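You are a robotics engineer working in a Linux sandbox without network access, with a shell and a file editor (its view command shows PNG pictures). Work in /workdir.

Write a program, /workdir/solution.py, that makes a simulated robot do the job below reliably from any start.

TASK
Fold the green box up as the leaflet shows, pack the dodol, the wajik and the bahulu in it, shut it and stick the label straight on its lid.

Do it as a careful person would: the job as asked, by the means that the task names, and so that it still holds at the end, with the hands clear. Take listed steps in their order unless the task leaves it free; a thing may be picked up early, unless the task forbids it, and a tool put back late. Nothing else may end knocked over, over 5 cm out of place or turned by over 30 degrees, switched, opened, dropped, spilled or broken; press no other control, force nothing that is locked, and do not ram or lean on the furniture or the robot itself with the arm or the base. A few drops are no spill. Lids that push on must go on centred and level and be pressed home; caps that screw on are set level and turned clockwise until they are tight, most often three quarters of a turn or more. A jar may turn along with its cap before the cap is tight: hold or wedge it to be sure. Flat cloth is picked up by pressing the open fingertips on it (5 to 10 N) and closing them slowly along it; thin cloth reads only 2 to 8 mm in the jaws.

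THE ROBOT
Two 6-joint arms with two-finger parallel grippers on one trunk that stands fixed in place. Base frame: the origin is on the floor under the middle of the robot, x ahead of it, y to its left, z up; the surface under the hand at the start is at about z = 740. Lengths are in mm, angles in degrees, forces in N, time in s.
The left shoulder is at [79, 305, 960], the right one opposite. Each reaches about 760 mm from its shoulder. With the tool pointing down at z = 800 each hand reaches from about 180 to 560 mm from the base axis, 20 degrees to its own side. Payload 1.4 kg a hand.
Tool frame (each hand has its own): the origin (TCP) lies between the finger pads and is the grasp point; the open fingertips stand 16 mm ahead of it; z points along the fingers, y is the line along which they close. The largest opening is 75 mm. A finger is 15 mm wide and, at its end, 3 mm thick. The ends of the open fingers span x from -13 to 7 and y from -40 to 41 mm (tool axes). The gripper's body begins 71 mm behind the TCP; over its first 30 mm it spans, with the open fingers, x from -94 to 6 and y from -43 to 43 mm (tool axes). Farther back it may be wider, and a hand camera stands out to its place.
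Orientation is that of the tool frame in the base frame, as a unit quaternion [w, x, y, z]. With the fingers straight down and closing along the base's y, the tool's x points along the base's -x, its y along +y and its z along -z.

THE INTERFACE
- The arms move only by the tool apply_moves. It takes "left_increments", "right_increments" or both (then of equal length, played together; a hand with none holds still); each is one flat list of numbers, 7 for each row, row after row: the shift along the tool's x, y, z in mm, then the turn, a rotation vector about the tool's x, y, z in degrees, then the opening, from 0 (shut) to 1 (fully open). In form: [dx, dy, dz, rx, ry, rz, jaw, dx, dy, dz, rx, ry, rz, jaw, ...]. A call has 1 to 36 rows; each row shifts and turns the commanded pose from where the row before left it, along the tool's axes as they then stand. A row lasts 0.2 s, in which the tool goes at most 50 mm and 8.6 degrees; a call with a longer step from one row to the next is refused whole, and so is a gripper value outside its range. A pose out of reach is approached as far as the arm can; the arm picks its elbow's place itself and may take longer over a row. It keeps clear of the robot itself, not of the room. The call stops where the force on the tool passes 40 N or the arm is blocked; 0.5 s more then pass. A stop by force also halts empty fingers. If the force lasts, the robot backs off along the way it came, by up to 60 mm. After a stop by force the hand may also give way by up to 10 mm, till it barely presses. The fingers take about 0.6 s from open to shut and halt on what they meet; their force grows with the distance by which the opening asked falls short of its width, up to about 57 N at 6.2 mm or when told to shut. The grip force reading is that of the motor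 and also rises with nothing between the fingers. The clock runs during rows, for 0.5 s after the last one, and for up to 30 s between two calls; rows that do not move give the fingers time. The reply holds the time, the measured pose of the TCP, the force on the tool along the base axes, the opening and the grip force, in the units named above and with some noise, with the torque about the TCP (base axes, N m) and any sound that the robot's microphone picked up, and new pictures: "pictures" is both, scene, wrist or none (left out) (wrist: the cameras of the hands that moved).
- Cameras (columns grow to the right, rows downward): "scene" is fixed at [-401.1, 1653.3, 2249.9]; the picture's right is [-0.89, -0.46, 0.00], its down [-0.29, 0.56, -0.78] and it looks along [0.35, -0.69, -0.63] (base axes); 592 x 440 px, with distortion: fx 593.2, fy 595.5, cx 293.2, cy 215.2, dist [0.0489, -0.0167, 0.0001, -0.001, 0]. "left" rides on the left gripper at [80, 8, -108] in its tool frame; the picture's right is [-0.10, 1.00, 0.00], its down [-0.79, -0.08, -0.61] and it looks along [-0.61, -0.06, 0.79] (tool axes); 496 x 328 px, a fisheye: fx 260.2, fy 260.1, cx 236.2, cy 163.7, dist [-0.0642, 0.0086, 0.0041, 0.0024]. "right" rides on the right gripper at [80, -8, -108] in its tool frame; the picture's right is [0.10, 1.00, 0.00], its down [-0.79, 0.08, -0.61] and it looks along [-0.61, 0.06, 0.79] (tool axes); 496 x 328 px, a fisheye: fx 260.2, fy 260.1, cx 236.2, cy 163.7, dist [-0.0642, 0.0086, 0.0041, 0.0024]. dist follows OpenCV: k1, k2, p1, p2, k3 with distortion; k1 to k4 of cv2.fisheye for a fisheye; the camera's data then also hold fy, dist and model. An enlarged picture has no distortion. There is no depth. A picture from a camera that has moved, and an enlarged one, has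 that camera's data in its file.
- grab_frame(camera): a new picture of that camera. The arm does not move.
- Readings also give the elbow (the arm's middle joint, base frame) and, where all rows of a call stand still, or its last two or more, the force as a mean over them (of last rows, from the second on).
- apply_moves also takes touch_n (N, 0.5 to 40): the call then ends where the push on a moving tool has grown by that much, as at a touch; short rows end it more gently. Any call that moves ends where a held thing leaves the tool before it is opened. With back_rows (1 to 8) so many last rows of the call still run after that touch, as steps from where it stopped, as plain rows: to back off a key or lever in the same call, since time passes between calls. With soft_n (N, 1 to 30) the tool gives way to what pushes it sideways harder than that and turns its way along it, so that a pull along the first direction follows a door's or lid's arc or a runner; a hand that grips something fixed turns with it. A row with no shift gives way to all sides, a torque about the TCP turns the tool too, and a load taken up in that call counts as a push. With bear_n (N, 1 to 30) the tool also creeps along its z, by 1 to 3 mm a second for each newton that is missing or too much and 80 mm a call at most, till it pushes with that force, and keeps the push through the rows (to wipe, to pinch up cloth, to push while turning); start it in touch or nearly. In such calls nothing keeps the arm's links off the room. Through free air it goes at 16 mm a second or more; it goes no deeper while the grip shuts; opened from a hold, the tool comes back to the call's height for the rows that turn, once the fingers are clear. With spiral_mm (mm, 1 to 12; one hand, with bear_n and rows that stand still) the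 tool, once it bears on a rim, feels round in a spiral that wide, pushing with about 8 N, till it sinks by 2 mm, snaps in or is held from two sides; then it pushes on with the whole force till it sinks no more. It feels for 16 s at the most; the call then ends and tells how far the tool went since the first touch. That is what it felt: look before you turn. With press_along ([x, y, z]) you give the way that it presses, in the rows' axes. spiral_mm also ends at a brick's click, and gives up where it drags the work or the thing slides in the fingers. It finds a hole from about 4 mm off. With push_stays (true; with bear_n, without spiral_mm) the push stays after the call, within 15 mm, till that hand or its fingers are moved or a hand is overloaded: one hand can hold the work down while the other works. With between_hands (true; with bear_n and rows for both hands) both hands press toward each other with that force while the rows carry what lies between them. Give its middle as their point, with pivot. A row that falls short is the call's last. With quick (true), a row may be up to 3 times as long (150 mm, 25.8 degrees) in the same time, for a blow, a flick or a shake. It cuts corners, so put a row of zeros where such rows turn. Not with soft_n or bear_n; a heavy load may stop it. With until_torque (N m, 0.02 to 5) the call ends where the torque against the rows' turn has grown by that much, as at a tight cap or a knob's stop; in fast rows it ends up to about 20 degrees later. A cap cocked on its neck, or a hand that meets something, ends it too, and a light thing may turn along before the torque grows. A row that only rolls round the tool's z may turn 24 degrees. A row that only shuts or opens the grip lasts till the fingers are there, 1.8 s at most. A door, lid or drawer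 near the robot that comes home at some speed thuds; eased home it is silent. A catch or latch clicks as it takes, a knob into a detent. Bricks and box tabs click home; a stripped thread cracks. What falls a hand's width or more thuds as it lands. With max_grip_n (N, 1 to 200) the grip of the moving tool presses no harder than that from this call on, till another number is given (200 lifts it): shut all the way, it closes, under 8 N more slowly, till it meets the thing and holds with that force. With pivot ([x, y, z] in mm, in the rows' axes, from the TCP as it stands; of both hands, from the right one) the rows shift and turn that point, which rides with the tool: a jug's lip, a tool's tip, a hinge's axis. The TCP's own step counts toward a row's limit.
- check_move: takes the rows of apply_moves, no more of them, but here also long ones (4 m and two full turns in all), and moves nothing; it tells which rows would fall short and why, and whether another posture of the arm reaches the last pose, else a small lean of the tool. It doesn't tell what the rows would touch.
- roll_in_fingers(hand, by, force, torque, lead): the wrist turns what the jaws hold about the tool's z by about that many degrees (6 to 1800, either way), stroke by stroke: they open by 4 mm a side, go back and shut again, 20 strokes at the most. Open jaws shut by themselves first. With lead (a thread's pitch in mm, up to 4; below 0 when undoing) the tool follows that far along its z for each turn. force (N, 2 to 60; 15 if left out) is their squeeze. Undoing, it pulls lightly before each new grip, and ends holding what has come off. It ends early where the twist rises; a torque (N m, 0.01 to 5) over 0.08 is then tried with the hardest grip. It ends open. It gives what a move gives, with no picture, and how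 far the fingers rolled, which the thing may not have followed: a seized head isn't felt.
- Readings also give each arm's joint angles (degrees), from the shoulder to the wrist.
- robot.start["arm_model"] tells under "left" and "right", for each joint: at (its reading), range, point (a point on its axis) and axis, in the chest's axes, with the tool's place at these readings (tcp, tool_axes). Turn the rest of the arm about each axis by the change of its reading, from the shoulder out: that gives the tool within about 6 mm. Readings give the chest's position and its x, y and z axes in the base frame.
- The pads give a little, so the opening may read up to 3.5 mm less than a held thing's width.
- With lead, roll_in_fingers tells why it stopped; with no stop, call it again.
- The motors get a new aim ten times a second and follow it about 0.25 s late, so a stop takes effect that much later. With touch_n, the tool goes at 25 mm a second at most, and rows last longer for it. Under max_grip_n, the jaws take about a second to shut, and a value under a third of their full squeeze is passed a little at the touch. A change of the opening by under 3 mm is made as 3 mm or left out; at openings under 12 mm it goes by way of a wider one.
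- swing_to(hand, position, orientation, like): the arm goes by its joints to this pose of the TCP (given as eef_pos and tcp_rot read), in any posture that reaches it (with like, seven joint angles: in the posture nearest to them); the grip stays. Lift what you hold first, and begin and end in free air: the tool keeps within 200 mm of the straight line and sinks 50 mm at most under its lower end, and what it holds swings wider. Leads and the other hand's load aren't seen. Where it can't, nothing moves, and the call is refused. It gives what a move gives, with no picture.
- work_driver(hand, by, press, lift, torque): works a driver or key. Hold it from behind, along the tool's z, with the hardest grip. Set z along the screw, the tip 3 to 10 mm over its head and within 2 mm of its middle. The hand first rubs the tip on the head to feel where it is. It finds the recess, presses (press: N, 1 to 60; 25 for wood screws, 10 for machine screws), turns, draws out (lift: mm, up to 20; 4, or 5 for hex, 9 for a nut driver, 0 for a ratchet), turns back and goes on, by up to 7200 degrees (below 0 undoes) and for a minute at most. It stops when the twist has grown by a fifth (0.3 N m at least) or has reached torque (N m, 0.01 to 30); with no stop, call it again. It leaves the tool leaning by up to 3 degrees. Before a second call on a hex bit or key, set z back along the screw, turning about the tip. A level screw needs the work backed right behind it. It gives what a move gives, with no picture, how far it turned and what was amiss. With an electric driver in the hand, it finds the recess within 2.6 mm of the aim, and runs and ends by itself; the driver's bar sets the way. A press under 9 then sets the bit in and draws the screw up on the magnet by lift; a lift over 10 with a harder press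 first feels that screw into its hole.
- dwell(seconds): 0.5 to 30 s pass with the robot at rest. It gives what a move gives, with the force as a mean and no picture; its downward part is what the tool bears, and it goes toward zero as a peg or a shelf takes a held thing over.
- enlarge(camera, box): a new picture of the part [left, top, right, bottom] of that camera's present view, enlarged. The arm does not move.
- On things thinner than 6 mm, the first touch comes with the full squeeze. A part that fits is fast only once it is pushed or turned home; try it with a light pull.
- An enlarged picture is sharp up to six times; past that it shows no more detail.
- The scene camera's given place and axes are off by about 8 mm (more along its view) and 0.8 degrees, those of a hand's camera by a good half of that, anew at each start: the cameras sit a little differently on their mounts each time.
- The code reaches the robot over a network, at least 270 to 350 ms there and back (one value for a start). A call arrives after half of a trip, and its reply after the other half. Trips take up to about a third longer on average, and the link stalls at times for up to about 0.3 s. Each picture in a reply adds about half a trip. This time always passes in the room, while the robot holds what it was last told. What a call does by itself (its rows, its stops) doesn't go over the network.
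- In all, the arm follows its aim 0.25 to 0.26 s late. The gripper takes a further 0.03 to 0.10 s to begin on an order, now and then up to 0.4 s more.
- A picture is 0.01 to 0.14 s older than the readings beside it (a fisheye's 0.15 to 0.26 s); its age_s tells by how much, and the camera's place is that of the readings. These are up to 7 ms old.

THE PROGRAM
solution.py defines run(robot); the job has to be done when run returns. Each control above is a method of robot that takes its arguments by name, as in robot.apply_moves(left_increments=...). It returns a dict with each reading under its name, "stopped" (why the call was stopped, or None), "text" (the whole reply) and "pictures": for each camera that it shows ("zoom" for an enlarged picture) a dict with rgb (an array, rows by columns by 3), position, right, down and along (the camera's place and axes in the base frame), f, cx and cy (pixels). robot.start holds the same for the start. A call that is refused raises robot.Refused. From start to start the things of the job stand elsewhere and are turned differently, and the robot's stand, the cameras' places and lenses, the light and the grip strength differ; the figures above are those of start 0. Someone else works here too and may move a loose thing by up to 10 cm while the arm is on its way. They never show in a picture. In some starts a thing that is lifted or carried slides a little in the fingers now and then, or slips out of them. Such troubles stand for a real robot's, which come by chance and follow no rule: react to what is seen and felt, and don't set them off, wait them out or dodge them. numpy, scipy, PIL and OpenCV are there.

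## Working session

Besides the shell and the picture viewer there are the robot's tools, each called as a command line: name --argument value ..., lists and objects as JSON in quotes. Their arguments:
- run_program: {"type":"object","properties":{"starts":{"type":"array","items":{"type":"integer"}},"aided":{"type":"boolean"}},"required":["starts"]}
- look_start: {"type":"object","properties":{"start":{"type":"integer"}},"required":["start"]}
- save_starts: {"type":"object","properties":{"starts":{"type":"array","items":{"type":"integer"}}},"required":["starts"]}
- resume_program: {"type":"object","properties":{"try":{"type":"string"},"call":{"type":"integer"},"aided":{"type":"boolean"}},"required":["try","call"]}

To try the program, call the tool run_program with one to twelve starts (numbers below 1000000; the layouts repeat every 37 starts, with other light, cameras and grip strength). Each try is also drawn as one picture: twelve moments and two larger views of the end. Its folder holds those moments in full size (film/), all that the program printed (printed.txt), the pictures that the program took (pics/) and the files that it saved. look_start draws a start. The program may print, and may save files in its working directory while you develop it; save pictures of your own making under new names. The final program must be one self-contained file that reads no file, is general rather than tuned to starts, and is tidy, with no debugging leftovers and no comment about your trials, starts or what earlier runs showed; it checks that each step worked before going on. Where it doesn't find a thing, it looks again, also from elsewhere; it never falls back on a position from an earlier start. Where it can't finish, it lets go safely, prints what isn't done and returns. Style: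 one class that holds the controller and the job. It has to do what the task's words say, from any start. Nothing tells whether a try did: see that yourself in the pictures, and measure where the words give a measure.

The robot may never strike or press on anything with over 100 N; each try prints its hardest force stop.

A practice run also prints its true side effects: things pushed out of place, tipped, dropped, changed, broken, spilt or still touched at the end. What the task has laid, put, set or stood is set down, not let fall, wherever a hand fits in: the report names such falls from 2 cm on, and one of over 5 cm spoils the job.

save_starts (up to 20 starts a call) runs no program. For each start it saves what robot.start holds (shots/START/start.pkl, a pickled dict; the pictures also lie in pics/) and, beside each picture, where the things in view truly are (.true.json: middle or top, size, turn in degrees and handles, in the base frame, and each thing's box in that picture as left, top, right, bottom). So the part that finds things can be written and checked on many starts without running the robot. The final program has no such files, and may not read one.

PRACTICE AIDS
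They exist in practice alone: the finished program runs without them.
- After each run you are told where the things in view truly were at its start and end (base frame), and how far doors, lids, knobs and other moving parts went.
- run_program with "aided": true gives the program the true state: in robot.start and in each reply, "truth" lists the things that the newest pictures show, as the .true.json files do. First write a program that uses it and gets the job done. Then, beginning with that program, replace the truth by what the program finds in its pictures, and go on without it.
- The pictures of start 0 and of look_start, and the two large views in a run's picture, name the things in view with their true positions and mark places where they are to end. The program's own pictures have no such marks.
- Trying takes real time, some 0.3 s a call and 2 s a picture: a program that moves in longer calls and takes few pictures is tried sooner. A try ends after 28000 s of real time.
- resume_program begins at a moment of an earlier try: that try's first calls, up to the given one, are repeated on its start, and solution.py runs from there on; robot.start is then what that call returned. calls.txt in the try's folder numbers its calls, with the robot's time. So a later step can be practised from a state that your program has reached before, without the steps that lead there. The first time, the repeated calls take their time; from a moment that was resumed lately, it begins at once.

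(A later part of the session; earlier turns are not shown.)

run_program --starts '[0,2,3,5,9,13,15,21]' --aided true

```text
start 0: the program ran to its end; ended at 420 s after 168 calls; force stops 1, the hardest at 45 N; side effects: none; picture: runs/027_start0/film.png
truly, at the start (base frame, mm): green box middle [363.0, 128.0, 741.0], turned -136.0 degrees; dodol middle [545.0, 493.0, 749.0], turned -83.0 degrees; green box inside top [366.0, 125.0, 743.0], turned -136.0 degrees; wajik middle [359.0, 400.0, 749.0], turned -155.0 degrees; bahulu middle [269.0, 335.0, 749.0], turned -15.0 degrees; label middle [366.0, -204.0, 815.0], turned -61.0 degrees; green box right outer wall middle [270.0, 37.0, 741.0], turned to -0.0 degrees (shut 90.0, open 0.0); green box right wall top middle [245.0, 13.0, 741.0], turned to 0.0 degrees (shut 90.0, open 0.0); green box right inner wall middle [221.0, -11.0, 741.0], turned to 0.0 degrees (shut 90.0, open 0.0); green box right back ear middle [337.0, -15.0, 741.0], turned to 0.0 degrees (shut 90.0, open 0.0); green box right front ear middle [219.0, 105.0, 741.0], turned to -0.0 degrees (shut 90.0, open 0.0); green box left front ear middle [390.0, 271.0, 741.0], turned to -0.0 degrees (shut 90.0, open 0.0); green box right lid wing middle [403.0, -71.0, 741.0], turned to 0.0 degrees (shut 90.0, open 0.0); green box back wall middle [423.0, 66.0, 741.0], turned to -0.0 degrees (shut 90.0, open 0.0); green box front wall middle [304.0, 189.0, 741.0], turned to 0.0 degrees (shut 90.0, open 0.0); green box left wall top middle [481.0, 243.0, 741.0], turned to 0.0 degrees (shut 90.0, open 0.0)
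truly, at the end (base frame, mm): green box middle [328.0, 170.0, 742.0], turned -125.0 degrees; dodol middle [545.0, 493.0, 749.0], turned -83.0 degrees; green box inside top [331.0, 167.0, 743.0], turned -125.0 degrees; wajik middle [359.0, 400.0, 749.0], turned -155.0 degrees; bahulu middle [269.0, 335.0, 749.0], turned -15.0 degrees; label middle [366.0, -204.0, 815.0], turned -61.0 degrees; green box left front ear middle [348.0, 301.0, 771.0], turned to 0.4 degrees (shut 90.0, open 0.0); green box left outer wall middle [403.0, 276.0, 742.0], turned to -0.0 degrees (shut 90.0, open 0.0); green box tuck flap middle [531.0, 25.0, 749.0], turned to 14.5 degrees (shut 90.0, open 0.0); green box left wall top middle [423.0, 304.0, 742.0], turned to 0.3 degrees (shut 90.0, open 0.0); green box left inner wall middle [442.0, 330.0, 752.0], turned to 20.1 degrees (shut 90.0, open 0.0); green box front wall middle [279.0, 204.0, 772.0], turned to 79.5 degrees (shut 90.0, open 0.0); green box left back ear middle [465.0, 218.0, 742.0], turned to 1.3 degrees (shut 90.0, open 0.0); green box lid middle [466.0, 71.0, 742.0], turned to -0.1 degrees (shut 90.0, open 0.0); green box back wall middle [398.0, 120.0, 742.0], turned to 0.1 degrees (shut 90.0, open 0.0); green box right lid wing middle [402.0, -18.0, 742.0], turned to 0.2 degrees (shut 90.0, open 0.0)
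truly, parts that move: green box right outer wall turns from 90 (shut) to 0 (open) degrees: -0 at the start, -0 to 0.3 on the way, 0 at the end; green box right wall top turns from 90 (shut) to 0 (open) degrees: 0 at the start, -0.1 to 0.4 on the way, -0.1 at the end; green box right inner wall turns from 90 (shut) to 0 (open) degrees: 0 at the start, -0.3 to 47.6 on the way, 20.8 at the end; green box right back ear turns from 90 (shut) to 0 (open) degrees: 0 at the start, 0 to 0.3 on the way, 0.3 at the end; green box right front ear turns from 90 (shut) to 0 (open) degrees: -0 at the start, -9.1 to -0 on the way, -1.1 at the end; green box left front ear turns from 90 (shut) to 0 (open) degrees: -0 at the start, -9.1 to 1.3 on the way, 0.4 at the end; green box right lid wing turns from 90 (shut) to 0 (open) degrees: 0 at the start, 0 to 0.2 on the way, 0.2 at the end; green box back wall turns from 90 (shut) to 0 (open) degrees: -0 at the start, -0.1 to 1.1 on the way, 0.1 at the end

start 2: the program ran to its end; ended at 725 s after 244 calls; force stops 0; side effects: none; picture: runs/027_start2/film.png
truly, at the start (base frame, mm): green box middle [368.0, -205.0, 741.0], turned -57.0 degrees; dodol middle [448.0, 173.0, 749.0], turned 96.0 degrees; green box inside top [371.0, -202.0, 743.0], turned -57.0 degrees; wajik middle [352.0, 300.0, 749.0], turned -130.0 degrees; bahulu middle [301.0, 168.0, 749.0], turned 129.0 degrees; label middle [506.0, -430.0, 815.0], turned -124.0 degrees; green box front wall middle [297.0, -252.0, 741.0], turned to 0.0 degrees (shut 90.0, open 0.0); green box back wall middle [440.0, -157.0, 741.0], turned to -0.0 degrees (shut 90.0, open 0.0); green box left front ear middle [232.0, -152.0, 741.0], turned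 to -0.0 degrees (shut 90.0, open 0.0); green box left outer wall middle [296.0, -96.0, 741.0], turned to -0.0 degrees (shut 90.0, open 0.0); green box right front ear middle [363.0, -350.0, 741.0], turned to -0.0 degrees (shut 90.0, open 0.0); green box right outer wall middle [440.0, -313.0, 741.0], turned to -0.0 degrees (shut 90.0, open 0.0); green box left wall top middle [277.0, -67.0, 741.0], turned to 0.0 degrees (shut 90.0, open 0.0); green box left inner wall middle [258.0, -39.0, 741.0], turned to 0.0 degrees (shut 90.0, open 0.0); green box left back ear middle [373.0, -59.0, 741.0], turned to 0.0 degrees (shut 90.0, open 0.0); green box right back ear middle [504.0, -257.0, 741.0], turned to 0.0 degrees (shut 90.0, open 0.0)
truly, at the end (base frame, mm): green box middle [379.0, -212.0, 741.0], turned -46.0 degrees; dodol middle [448.0, 173.0, 749.0], turned 96.0 degrees; green box inside top [382.0, -209.0, 743.0], turned -46.0 degrees; wajik middle [352.0, 300.0, 749.0], turned -130.0 degrees; bahulu middle [301.0, 168.0, 749.0], turned 129.0 degrees; label middle [506.0, -430.0, 815.0], turned -124.0 degrees; green box front wall middle [338.0, -252.0, 772.0], turned to 82.7 degrees (shut 90.0, open 0.0); green box left front ear middle [255.0, -167.0, 771.0], turned to 1.2 degrees (shut 90.0, open 0.0); green box lid middle [436.0, -156.0, 854.0], turned to 1.3 degrees (shut 90.0, open 0.0); green box left lid wing middle [361.0, -76.0, 854.0], turned to -7.9 degrees (shut 90.0, open 0.0); green box left back ear middle [334.0, -110.0, 776.0], turned to 68.1 degrees (shut 90.0, open 0.0); green box back wall middle [423.0, -169.0, 772.0], turned to 76.8 degrees (shut 90.0, open 0.0); green box tuck flap middle [447.0, -146.0, 933.0], turned to 2.8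 degrees (shut 90.0, open 0.0); green box left outer wall middle [288.0, -119.0, 742.0], turned to 0.4 degrees (shut 90.0, open 0.0); green box left wall top middle [264.0, -94.0, 742.0], turned to 0.6 degrees (shut 90.0, open 0.0); green box left inner wall middle [241.0, -71.0, 753.0], turned to 18.7 degrees (shut 90.0, open 0.0)
truly, parts that move: green box front wall turns from 90 (shut) to 0 (open) degrees: 0 at the start, 0 to 140.2 on the way, 82.7 at the end; green box back wall turns from 90 (shut) to 0 (open) degrees: -0 at the start, -0.1 to 142.7 on the way, 76.8 at the end; green box left front ear turns from 90 (shut) to 0 (open) degrees: -0 at the start, -7.8 to 1.4 on the way, 1.2 at the end; green box left outer wall turns from 90 (shut) to 0 (open) degrees: -0 at the start, -5.7 to 0.9 on the way, 0.4 at the end; green box right front ear turns from 90 (shut) to 0 (open) degrees: -0 at the start, -7.8 to 0.5 on the way, 0.5 at the end; green box right outer wall turns from 90 (shut) to 0 (open) degrees: -0 at the start, -0.9 to 2.5 on the way, 0 at the end; green box left wall top turns from 90 (shut) to 0 (open) degrees: 0 at the start, -0.4 to 0.9 on the way, 0.6 at the end; green box left inner wall turns from 90 (shut) to 0 (open) degrees: 0 at the start, -0.5 to 46.9 on the way, 18.7 at the end

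start 3: the program ran to its end; ended at 961 s after 338 calls; force stops 1, the hardest at 46 N; side effects: none; picture: runs/027_start3/film.png
truly, at the start (base frame, mm): green box middle [425.0, -61.0, 741.0], turned 50.0 degrees; dodol middle [594.0, 240.0, 749.0], turned -135.0 degrees; green box inside top [422.0, -59.0, 743.0], turned 50.0 degrees; wajik middle [632.0, 362.0, 749.0], turned 104.0 degrees; bahulu middle [391.0, 324.0, 749.0], turned 154.0 degrees; label middle [432.0, -320.0, 815.0], turned -127.0 degrees; label feeder middle [467.0, -345.0, 777.0], turned -127.0 degrees; green box left inner wall middle [298.0, -214.0, 741.0], turned to 0.0 degrees (shut 90.0, open 0.0); green box left front ear middle [414.0, -206.0, 741.0], turned to -0.0 degrees (shut 90.0, open 0.0); green box left wall top middle [320.0, -188.0, 741.0], turned to 0.0 degrees (shut 90.0, open 0.0); green box left outer wall middle [342.0, -161.0, 741.0], turned to -0.0 degrees (shut 90.0, open 0.0); green box left back ear middle [285.0, -98.0, 741.0], turned to 0.0 degrees (shut 90.0, open 0.0); green box front wall middle [491.0, -116.0, 741.0], turned to 0.0 degrees (shut 90.0, open 0.0)
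truly, at the end (base frame, mm): green box middle [426.0, -156.0, 742.0], turned -40.0 degrees; dodol middle [594.0, 240.0, 749.0], turned -135.0 degrees; green box inside top [429.0, -153.0, 743.0], turned -40.0 degrees; wajik middle [632.0, 362.0, 749.0], turned 104.0 degrees; bahulu middle [391.0, 324.0, 749.0], turned 154.0 degrees; label middle [432.0, -320.0, 815.0], turned -127.0 degrees; green box lid middle [472.0, -101.0, 856.0], turned to 0.4 degrees (shut 90.0, open 0.0); green box left lid wing middle [388.0, -30.0, 856.0], turned to 1.1 degrees (shut 90.0, open 0.0); green box back wall middle [464.0, -111.0, 773.0], turned to 81.2 degrees (shut 90.0, open 0.0); green box tuck flap middle [477.0, -95.0, 935.0], turned to 8.6 degrees (shut 90.0, open 0.0); green box front wall middle [389.0, -199.0, 773.0], turned to 83.9 degrees (shut 90.0, open 0.0); green box left back ear middle [373.0, -34.0, 771.0], turned to -0.9 degrees (shut 90.0, open 0.0); green box left front ear middle [298.0, -123.0, 771.0], turned to -1.0 degrees (shut 90.0, open 0.0); green box left outer wall middle [327.0, -72.0, 742.0], turned to -0.0 degrees (shut 90.0, open 0.0); green box right lid wing middle [556.0, -172.0, 856.0], turned to 0.4 degrees (shut 90.0, open 0.0); green box left wall top middle [300.0, -49.0, 742.0], turned to 0.5 degrees (shut 90.0, open 0.0)
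truly, parts that move: green box left inner wall turns from 90 (shut) to 0 (open) degrees: 0 at the start, -0.3 to 47.6 on the way, 17.9 at the end; green box left front ear turns from 90 (shut) to 0 (open) degrees: -0 at the start, -12.7 to 3.2 on the way, -1 at the end; green box left wall top turns from 90 (shut) to 0 (open) degrees: 0 at the start, -0.4 to 0.6 on the way, 0.5 at the end; green box left outer wall turns from 90 (shut) to 0 (open) degrees: -0 at the start, -0.2 to 3.9 on the way, -0 at the end; green box left back ear turns from 90 (shut) to 0 (open) degrees: 0 at the start, -6.8 to 1.6 on the way, -0.9 at the end; green box front wall turns from 90 (shut) to 0 (open) degrees: 0 at the start, 0 to 142.5 on the way, 83.9 at the end; green box left lid wing turns from 90 (shut) to 0 (open) degrees: -0 at the start, -0 to 1.5 on the way, 1.1 at the end; green box tuck flap turns from 90 (shut) to 0 (open) degrees: -0 at the start, -7 to 54.2 on the way, 8.6 at the end

start 5: the program ran to its end; ended at 475 s after 187 calls; force stops 0; side effects: none; picture: runs/027_start5/film.png
truly, at the start (base frame, mm): green box middle [461.0, 50.0, 741.0], turned 141.0 degrees; dodol middle [574.0, 288.0, 749.0], turned 101.0 degrees; green box inside top [458.0, 47.0, 743.0], turned 141.0 degrees; wajik middle [310.0, 352.0, 749.0], turned 12.0 degrees; bahulu middle [222.0, 249.0, 749.0], turned -156.0 degrees; label middle [351.0, -298.0, 815.0], turned -94.0 degrees; green box right lid wing middle [269.0, -14.0, 741.0], turned to 0.0 degrees (shut 90.0, open 0.0); green box right inner wall middle [305.0, 174.0, 741.0], turned to 0.0 degrees (shut 90.0, open 0.0); green box right wall top middle [332.0, 153.0, 741.0], turned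 to 0.0 degrees (shut 90.0, open 0.0); green box lid middle [355.0, -82.0, 741.0], turned to -0.0 degrees (shut 90.0, open 0.0); green box tuck flap middle [305.0, -145.0, 741.0], turned to -0.0 degrees (shut 90.0, open 0.0); green box right back ear middle [316.0, 58.0, 741.0], turned to 0.0 degrees (shut 90.0, open 0.0); green box right front ear middle [420.0, 190.0, 741.0], turned to -0.0 degrees (shut 90.0, open 0.0); green box right outer wall middle [359.0, 131.0, 741.0], turned to -0.0 degrees (shut 90.0, open 0.0); green box back wall middle [408.0, -17.0, 741.0], turned to -0.0 degrees (shut 90.0, open 0.0); green box left lid wing middle [441.0, -151.0, 741.0], turned to 0.0 degrees (shut 90.0, open 0.0)
truly, at the end (base frame, mm): green box middle [329.0, 125.0, 742.0], turned -140.0 degrees; dodol middle [574.0, 288.0, 749.0], turned 101.0 degrees; green box inside top [332.0, 122.0, 743.0], turned -140.0 degrees; wajik middle [310.0, 352.0, 749.0], turned 12.0 degrees; bahulu middle [258.0, 304.0, 749.0], turned -156.0 degrees; label middle [351.0, -298.0, 815.0], turned -94.0 degrees; green box left front ear middle [383.0, 246.0, 771.0], turned to -1.1 degrees (shut 90.0, open 0.0); green box left outer wall middle [429.0, 209.0, 742.0], turned to -0.0 degrees (shut 90.0, open 0.0); green box left wall top middle [456.0, 231.0, 742.0], turned to 0.3 degrees (shut 90.0, open 0.0); green box left inner wall middle [481.0, 252.0, 752.0], turned to 19.4 degrees (shut 90.0, open 0.0); green box tuck flap middle [488.0, -65.0, 751.0], turned to 20.1 degrees (shut 90.0, open 0.0); green box left back ear middle [474.0, 137.0, 742.0], turned to 0.1 degrees (shut 90.0, open 0.0); green box lid middle [438.0, -5.0, 742.0], turned to -0.0 degrees (shut 90.0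, open 0.0); green box front wall middle [292.0, 170.0, 773.0], turned to 83.2 degrees (shut 90.0, open 0.0); green box right lid wing middle [353.0, -75.0, 742.0], turned to 0.4 degrees (shut 90.0, open 0.0); green box back wall middle [384.0, 60.0, 742.0], turned to 0.0 degrees (shut 90.0, open 0.0)
truly, parts that move: green box right lid wing turns from 90 (shut) to 0 (open) degrees: 0 at the start, 0 to 0.4 on the way, 0.4 at the end; green box right inner wall turns from 90 (shut) to 0 (open) degrees: 0 at the start, 0 to 39 on the way, 18.5 at the end; green box right wall top turns from 90 (shut) to 0 (open) degrees: 0 at the start, 0 to 4.6 on the way, 0.3 at the end; green box lid turns from 90 (shut) to 0 (open) degrees: -0 at the start, -0.2 to 1.7 on the way, -0 at the end; green box tuck flap turns from 90 (shut) to 0 (open) degrees: -0 at the start, -0 to 46.2 on the way, 20.1 at the end; green box right back ear turns from 90 (shut) to 0 (open) degrees: 0 at the start, 0 to 0.5 on the way, 0.5 at the end; green box right front ear turns from 90 (shut) to 0 (open) degrees: -0 at the start, -7.7 to 0.1 on the way, -1.1 at the end; green box right outer wall turns from 90 (shut) to 0 (open) degrees: -0 at the start, -0.1 to 0.5 on the way, 0.2 at the end

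start 9: the program ran to its end; ended at 602 s after 213 calls; force stops 0; side effects: raya box front is still touched; raya box lid is still touched; raya box flap is still touched; raya box right dust is still touched; picture: runs/027_start9/film.png
truly, at the start (base frame, mm): green box middle [311.0, 24.0, 741.0], turned -86.0 degrees; dodol middle [483.0, 202.0, 749.0], turned -97.0 degrees; green box inside top [315.0, 25.0, 743.0], turned -86.0 degrees; wajik middle [446.0, 346.0, 749.0], turned 127.0 degrees; bahulu middle [280.0, 440.0, 749.0], turned -47.0 degrees; label middle [361.0, -349.0, 815.0], turned -69.0 degrees; green box right front ear middle [234.0, -99.0, 741.0], turned to -0.0 degrees (shut 90.0, open 0.0); green box right outer wall middle [319.0, -105.0, 741.0], turned to -0.0 degrees (shut 90.0, open 0.0); green box front wall middle [226.0, 19.0, 741.0], turned to 0.0 degrees (shut 90.0, open 0.0); green box right wall top middle [321.0, -140.0, 741.0], turned to 0.0 degrees (shut 90.0, open 0.0); green box left inner wall middle [299.0, 223.0, 741.0], turned to 0.0 degrees (shut 90.0, open 0.0); green box right inner wall middle [323.0, -174.0, 741.0], turned to 0.0 degrees (shut 90.0, open 0.0); green box right back ear middle [402.0, -89.0, 741.0], turned to 0.0 degrees (shut 90.0, open 0.0); green box left wall top middle [301.0, 189.0, 741.0], turned to 0.0 degrees (shut 90.0, open 0.0); green box back wall middle [396.0, 30.0, 741.0], turned to -0.0 degrees (shut 90.0, open 0.0); green box left outer wall middle [303.0, 154.0, 741.0], turned to -0.0 degrees (shut 90.0, open 0.0)
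truly, at the end (base frame, mm): green box middle [177.0, 90.0, 741.0], turned -105.0 degrees; dodol middle [483.0, 203.0, 749.0], turned -97.0 degrees; wajik middle [446.0, 346.0, 749.0], turned 127.0 degrees; bahulu middle [280.0, 440.0, 749.0], turned -47.0 degrees; label middle [361.0, -349.0, 815.0], turned -69.0 degrees; green box tuck flap middle [140.0, 99.0, 903.0], turned to 5.8 degrees (shut 90.0, open 0.0); green box lid middle [193.0, 86.0, 844.0], turned to 38.0 degrees (shut 90.0, open 0.0); green box right lid wing middle [168.0, -21.0, 847.0], turned to -11.7 degrees (shut 90.0, open 0.0); green box back wall middle [227.0, 77.0, 773.0], turned to 92.7 degrees (shut 90.0, open 0.0); green box left lid wing middle [221.0, 192.0, 845.0], turned to -1.2 degrees (shut 90.0, open 0.0); green box front wall middle [140.0, 99.0, 768.0], turned to 120.6 degrees (shut 90.0, open 0.0); green box left back ear middle [231.0, 181.0, 771.0], turned to 72.0 degrees (shut 90.0, open 0.0); green box right back ear middle [198.0, -38.0, 772.0], turned to -1.2 degrees (shut 90.0, open 0.0); green box right outer wall middle [144.0, -36.0, 742.0], turned to 0.1 degrees (shut 90.0, open 0.0); green box left outer wall middle [210.0, 216.0, 742.0], turned to 0.0 degrees (shut 90.0, open 0.0); green box left wall top middle [218.0, 249.0, 742.0], turned to -0.0 degrees (shut 90.0, open 0.0)
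truly, parts that move: green box right front ear turns from 90 (shut) to 0 (open) degrees: -0 at the start, -6.7 to 3.4 on the way, 0.1 at the end; green box right outer wall turns from 90 (shut) to 0 (open) degrees: -0 at the start, -0.4 to 0.2 on the way, 0.1 at the end; green box front wall turns from 90 (shut) to 0 (open) degrees: 0 at the start, 0 to 139.5 on the way, 120.6 at the end; green box right wall top turns from 90 (shut) to 0 (open) degrees: 0 at the start, -0.5 to 0.7 on the way, -0.5 at the end; green box left inner wall turns from 90 (shut) to 0 (open) degrees: 0 at the start, -0.3 to 53.6 on the way, 26.9 at the end; green box right inner wall turns from 90 (shut) to 0 (open) degrees: 0 at the start, -0.4 to 47 on the way, 19.5 at the end; green box right back ear turns from 90 (shut) to 0 (open) degrees: 0 at the start, -1.3 to 0.3 on the way, -1.2 at the end; green box left wall top turns from 90 (shut) to 0 (open) degrees: 0 at the start, -0.4 to 9.6 on the way, -0 at the end

start 13: the program ran to its end; ended at 547 s after 183 calls; force stops 0; side effects: none; picture: runs/027_start13/film.png
truly, at the start (base frame, mm): green box middle [419.0, 20.0, 741.0], turned 156.0 degrees; dodol middle [578.0, 381.0, 749.0], turned 107.0 degrees; green box inside top [417.0, 17.0, 743.0], turned 156.0 degrees; wajik middle [562.0, 247.0, 749.0], turned 161.0 degrees; bahulu middle [400.0, 222.0, 749.0], turned 97.0 degrees; label middle [435.0, -444.0, 815.0], turned -57.0 degrees; green box lid middle [351.0, -135.0, 741.0], turned to -0.0 degrees (shut 90.0, open 0.0); green box right lid wing middle [250.0, -91.0, 741.0], turned to 0.0 degrees (shut 90.0, open 0.0); green box back wall middle [384.0, -58.0, 741.0], turned to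 -0.0 degrees (shut 90.0, open 0.0); green box tuck flap middle [319.0, -209.0, 741.0], turned to -0.0 degrees (shut 90.0, open 0.0); green box right back ear middle [276.0, -9.0, 741.0], turned to 0.0 degrees (shut 90.0, open 0.0); green box right front ear middle [344.0, 145.0, 741.0], turned to -0.0 degrees (shut 90.0, open 0.0); green box left lid wing middle [452.0, -179.0, 741.0], turned to 0.0 degrees (shut 90.0, open 0.0); green box front wall middle [453.0, 98.0, 741.0], turned to 0.0 degrees (shut 90.0, open 0.0); green box left back ear middle [494.0, -104.0, 741.0], turned to 0.0 degrees (shut 90.0, open 0.0); green box right outer wall middle [300.0, 72.0, 741.0], turned to -0.0 degrees (shut 90.0, open 0.0)
truly, at the end (base frame, mm): green box middle [329.0, 19.0, 742.0], turned -149.0 degrees; dodol middle [578.0, 381.0, 749.0], turned 107.0 degrees; green box inside top [331.0, 16.0, 743.0], turned -149.0 degrees; wajik middle [562.0, 247.0, 749.0], turned 161.0 degrees; bahulu middle [400.0, 222.0, 749.0], turned 97.0 degrees; label middle [435.0, -444.0, 815.0], turned -57.0 degrees; green box left wall top middle [470.0, 105.0, 742.0], turned to 0.2 degrees (shut 90.0, open 0.0); green box left inner wall middle [498.0, 122.0, 752.0], turned to 19.9 degrees (shut 90.0, open 0.0); green box left outer wall middle [440.0, 87.0, 741.0], turned to -0.0 degrees (shut 90.0, open 0.0); green box left front ear middle [401.0, 130.0, 771.0], turned to -1.0 degrees (shut 90.0, open 0.0); green box left back ear middle [461.0, 31.0, 771.0], turned to -0.8 degrees (shut 90.0, open 0.0); green box left lid wing middle [458.0, 19.0, 856.0], turned to 0.0 degrees (shut 90.0, open 0.0); green box lid middle [364.0, -38.0, 856.0], turned to 1.4 degrees (shut 90.0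, open 0.0); green box front wall middle [300.0, 68.0, 773.0], turned to 84.5 degrees (shut 90.0, open 0.0); green box back wall middle [360.0, -30.0, 773.0], turned to 82.9 degrees (shut 90.0, open 0.0); green box tuck flap middle [368.0, -44.0, 936.0], turned to 3.3 degrees (shut 90.0, open 0.0)
truly, parts that move: green box lid turns from 90 (shut) to 0 (open) degrees: -0 at the start, -0 to 6.7 on the way, 1.4 at the end; green box right lid wing turns from 90 (shut) to 0 (open) degrees: 0 at the start, 0 to 1.2 on the way, 1.2 at the end; green box back wall turns from 90 (shut) to 0 (open) degrees: -0 at the start, -0.1 to 141.4 on the way, 82.9 at the end; green box tuck flap turns from 90 (shut) to 0 (open) degrees: -0 at the start, -17.9 to 62.4 on the way, 3.3 at the end; green box right back ear turns from 90 (shut) to 0 (open) degrees: 0 at the start, -11 to 1.4 on the way, -11 at the end; green box right front ear turns from 90 (shut) to 0 (open) degrees: -0 at the start, -12.4 to 0.2 on the way, -1 at the end; green box left lid wing turns from 90 (shut) to 0 (open) degrees: 0 at the start, 0 to 0 on the way, 0 at the end; green box front wall turns from 90 (shut) to 0 (open) degrees: 0 at the start, 0 to 142.3 on the way, 84.5 at the end

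start 15: the program ran to its end; ended at 724 s after 248 calls; force stops 0; side effects: none; picture: runs/027_start15/film.png
truly, at the start (base frame, mm): green box middle [514.0, 98.0, 741.0], turned 135.0 degrees; dodol middle [667.0, 267.0, 749.0], turned 68.0 degrees; green box inside top [512.0, 95.0, 743.0], turned 135.0 degrees; wajik middle [398.0, 494.0, 749.0], turned -56.0 degrees; bahulu middle [487.0, 371.0, 749.0], turned -44.0 degrees; label middle [536.0, -284.0, 815.0], turned -66.0 degrees; green box right inner wall middle [373.0, 237.0, 741.0], turned to 0.0 degrees (shut 90.0, open 0.0); green box right wall top middle [397.0, 213.0, 741.0], turned to 0.0 degrees (shut 90.0, open 0.0); green box right outer wall middle [422.0, 189.0, 741.0], turned to -0.0 degrees (shut 90.0, open 0.0); green box right lid wing middle [317.0, 54.0, 741.0], turned to 0.0 degrees (shut 90.0, open 0.0); green box right back ear middle [371.0, 121.0, 741.0], turned to 0.0 degrees (shut 90.0, open 0.0); green box tuck flap middle [339.0, -80.0, 741.0], turned to -0.0 degrees (shut 90.0, open 0.0); green box lid middle [395.0, -23.0, 741.0], turned to -0.0 degrees (shut 90.0, open 0.0); green box right front ear middle [489.0, 241.0, 741.0], turned to -0.0 degrees (shut 90.0, open 0.0); green box back wall middle [454.0, 37.0, 741.0], turned to -0.0 degrees (shut 90.0, open 0.0); green box left lid wing middle [474.0, -101.0, 741.0], turned to 0.0 degrees (shut 90.0, open 0.0)
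truly, at the end (base frame, mm): green box middle [504.0, 143.0, 742.0], turned 126.0 degrees; dodol middle [667.0, 267.0, 749.0], turned 68.0 degrees; green box inside top [500.0, 140.0, 743.0], turned 126.0 degrees; wajik middle [398.0, 494.0, 749.0], turned -56.0 degrees; bahulu middle [487.0, 371.0, 749.0], turned -44.0 degrees; label middle [536.0, -284.0, 815.0], turned -66.0 degrees; green box right inner wall middle [387.0, 302.0, 752.0], turned to 20.1 degrees (shut 90.0, open 0.0); green box right wall top middle [406.0, 276.0, 742.0], turned to 0.4 degrees (shut 90.0, open 0.0); green box right outer wall middle [427.0, 247.0, 742.0], turned to -0.0 degrees (shut 90.0, open 0.0); green box right front ear middle [480.0, 273.0, 771.0], turned to -0.9 degrees (shut 90.0, open 0.0); green box right back ear middle [417.0, 206.0, 772.0], turned to 73.4 degrees (shut 90.0, open 0.0); green box right lid wing middle [399.0, 203.0, 857.0], turned to 1.5 degrees (shut 90.0, open 0.0); green box lid middle [464.0, 114.0, 856.0], turned to 9.5 degrees (shut 90.0, open 0.0); green box back wall middle [459.0, 110.0, 773.0], turned to 88.2 degrees (shut 90.0, open 0.0); green box front wall middle [550.0, 177.0, 773.0], turned to 83.8 degrees (shut 90.0, open 0.0); green box tuck flap middle [476.0, 123.0, 935.0], turned to 9.0 degrees (shut 90.0, open 0.0)
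truly, parts that move: green box right inner wall turns from 90 (shut) to 0 (open) degrees: 0 at the start, -0.1 to 48.5 on the way, 20.1 at the end; green box right wall top turns from 90 (shut) to 0 (open) degrees: 0 at the start, 0 to 2.6 on the way, 0.4 at the end; green box right outer wall turns from 90 (shut) to 0 (open) degrees: -0 at the start, -1.4 to 0.4 on the way, -0 at the end; green box right lid wing turns from 90 (shut) to 0 (open) degrees: 0 at the start, 0 to 3.7 on the way, 1.5 at the end; green box right back ear turns from 90 (shut) to 0 (open) degrees: 0 at the start, -23.5 to 125.1 on the way, 73.4 at the end; green box tuck flap turns from 90 (shut) to 0 (open) degrees: -0 at the start, -7.9 to 53.1 on the way, 9 at the end; green box lid turns from 90 (shut) to 0 (open) degrees: -0 at the start, -0.2 to 22 on the way, 9.5 at the end; green box right front ear turns from 90 (shut) to 0 (open) degrees: -0 at the start, -9.5 to -0 on the way, -0.9 at the end

start 21: the program ran to its end; ended at 711 s after 248 calls; force stops 0; side effects: none; picture: runs/027_start21/film.png
truly, at the start (base frame, mm): green box middle [324.0, -73.0, 741.0], turned -74.0 degrees; dodol middle [523.0, 227.0, 749.0], turned -177.0 degrees; green box inside top [328.0, -72.0, 743.0], turned -74.0 degrees; wajik middle [301.0, 406.0, 749.0], turned -122.0 degrees; bahulu middle [433.0, 231.0, 749.0], turned -87.0 degrees; label middle [482.0, -347.0, 815.0], turned -82.0 degrees; green box front wall middle [242.0, -97.0, 741.0], turned to 0.0 degrees (shut 90.0, open 0.0); green box back wall middle [407.0, -50.0, 741.0], turned to -0.0 degrees (shut 90.0, open 0.0); green box right outer wall middle [360.0, -198.0, 741.0], turned to -0.0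 degrees (shut 90.0, open 0.0); green box right front ear middle [276.0, -210.0, 741.0], turned to -0.0 degrees (shut 90.0, open 0.0); green box left outer wall middle [289.0, 52.0, 741.0], turned to -0.0 degrees (shut 90.0, open 0.0); green box right back ear middle [438.0, -164.0, 741.0], turned to 0.0 degrees (shut 90.0, open 0.0); green box left front ear middle [211.0, 18.0, 741.0], turned to -0.0 degrees (shut 90.0, open 0.0); green box left back ear middle [373.0, 64.0, 741.0], turned to 0.0 degrees (shut 90.0, open 0.0); green box right wall top middle [370.0, -232.0, 741.0], turned to 0.0 degrees (shut 90.0, open 0.0); green box lid middle [487.0, -27.0, 741.0], turned to -0.0 degrees (shut 90.0, open 0.0)
truly, at the end (base frame, mm): green box middle [389.0, -8.0, 741.0], turned -152.0 degrees; dodol middle [523.0, 227.0, 749.0], turned -177.0 degrees; green box inside top [390.0, -11.0, 743.0], turned -152.0 degrees; wajik middle [301.0, 406.0, 749.0], turned -122.0 degrees; bahulu middle [433.0, 231.0, 749.0], turned -87.0 degrees; label middle [482.0, -347.0, 815.0], turned -82.0 degrees; green box tuck flap middle [424.0, -74.0, 936.0], turned to 3.4 degrees (shut 90.0, open 0.0); green box lid middle [420.0, -68.0, 856.0], turned to 0.7 degrees (shut 90.0, open 0.0); green box left front ear middle [467.0, 99.0, 771.0], turned to -1.1 degrees (shut 90.0, open 0.0); green box right lid wing middle [323.0, -119.0, 856.0], turned to 0.4 degrees (shut 90.0, open 0.0); green box left lid wing middle [517.0, -16.0, 856.0], turned to 0.8 degrees (shut 90.0, open 0.0); green box left outer wall middle [504.0, 53.0, 742.0], turned to 0.6 degrees (shut 90.0, open 0.0); green box left wall top middle [534.0, 69.0, 742.0], turned to 0.3 degrees (shut 90.0, open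 0.0); green box left inner wall middle [562.0, 84.0, 755.0], turned to 22.5 degrees (shut 90.0, open 0.0); green box back wall middle [416.0, -59.0, 773.0], turned to 82.9 degrees (shut 90.0, open 0.0); green box left back ear middle [495.0, 9.0, 774.0], turned to 74.2 degrees (shut 90.0, open 0.0)
truly, parts that move: green box front wall turns from 90 (shut) to 0 (open) degrees: 0 at the start, 0 to 140.6 on the way, 83.8 at the end; green box back wall turns from 90 (shut) to 0 (open) degrees: -0 at the start, -0.1 to 143.6 on the way, 82.9 at the end; green box right outer wall turns from 90 (shut) to 0 (open) degrees: -0 at the start, -0.7 to 0.3 on the way, 0 at the end; green box right front ear turns from 90 (shut) to 0 (open) degrees: -0 at the start, -8.6 to 1 on the way, 1 at the end; green box left outer wall turns from 90 (shut) to 0 (open) degrees: -0 at the start, -0.1 to 0.9 on the way, 0.6 at the end; green box right back ear turns from 90 (shut) to 0 (open) degrees: 0 at the start, -4 to 0.4 on the way, -4 at the end; green box left front ear turns from 90 (shut) to 0 (open) degrees: -0 at the start, -10.1 to 0.1 on the way, -1.1 at the end; green box left back ear turns from 90 (shut) to 0 (open) degrees: 0 at the start, -16.4 to 125.4 on the way, 74.2 at the end
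```

```bash
cd /workdir; ls runs | tail -12; wc -l src/*.py
```

```text
026_start4
026_start5
026_start8
026_start9
027_start0
027_start13
027_start15
027_start2
027_start21
027_start3
027_start5
027_start9
   157 src/00_head.py
   109 src/01_const.py
   235 src/10_arm.py
   155 src/15_room.py
   429 src/20_vision.py
   171 src/25_things.py
   285 src/30_plan.py
   413 src/40_fold.py
   412 src/50_pack.py
    61 src/60_work.py
     4 src/99_run.py
  2431 total
```

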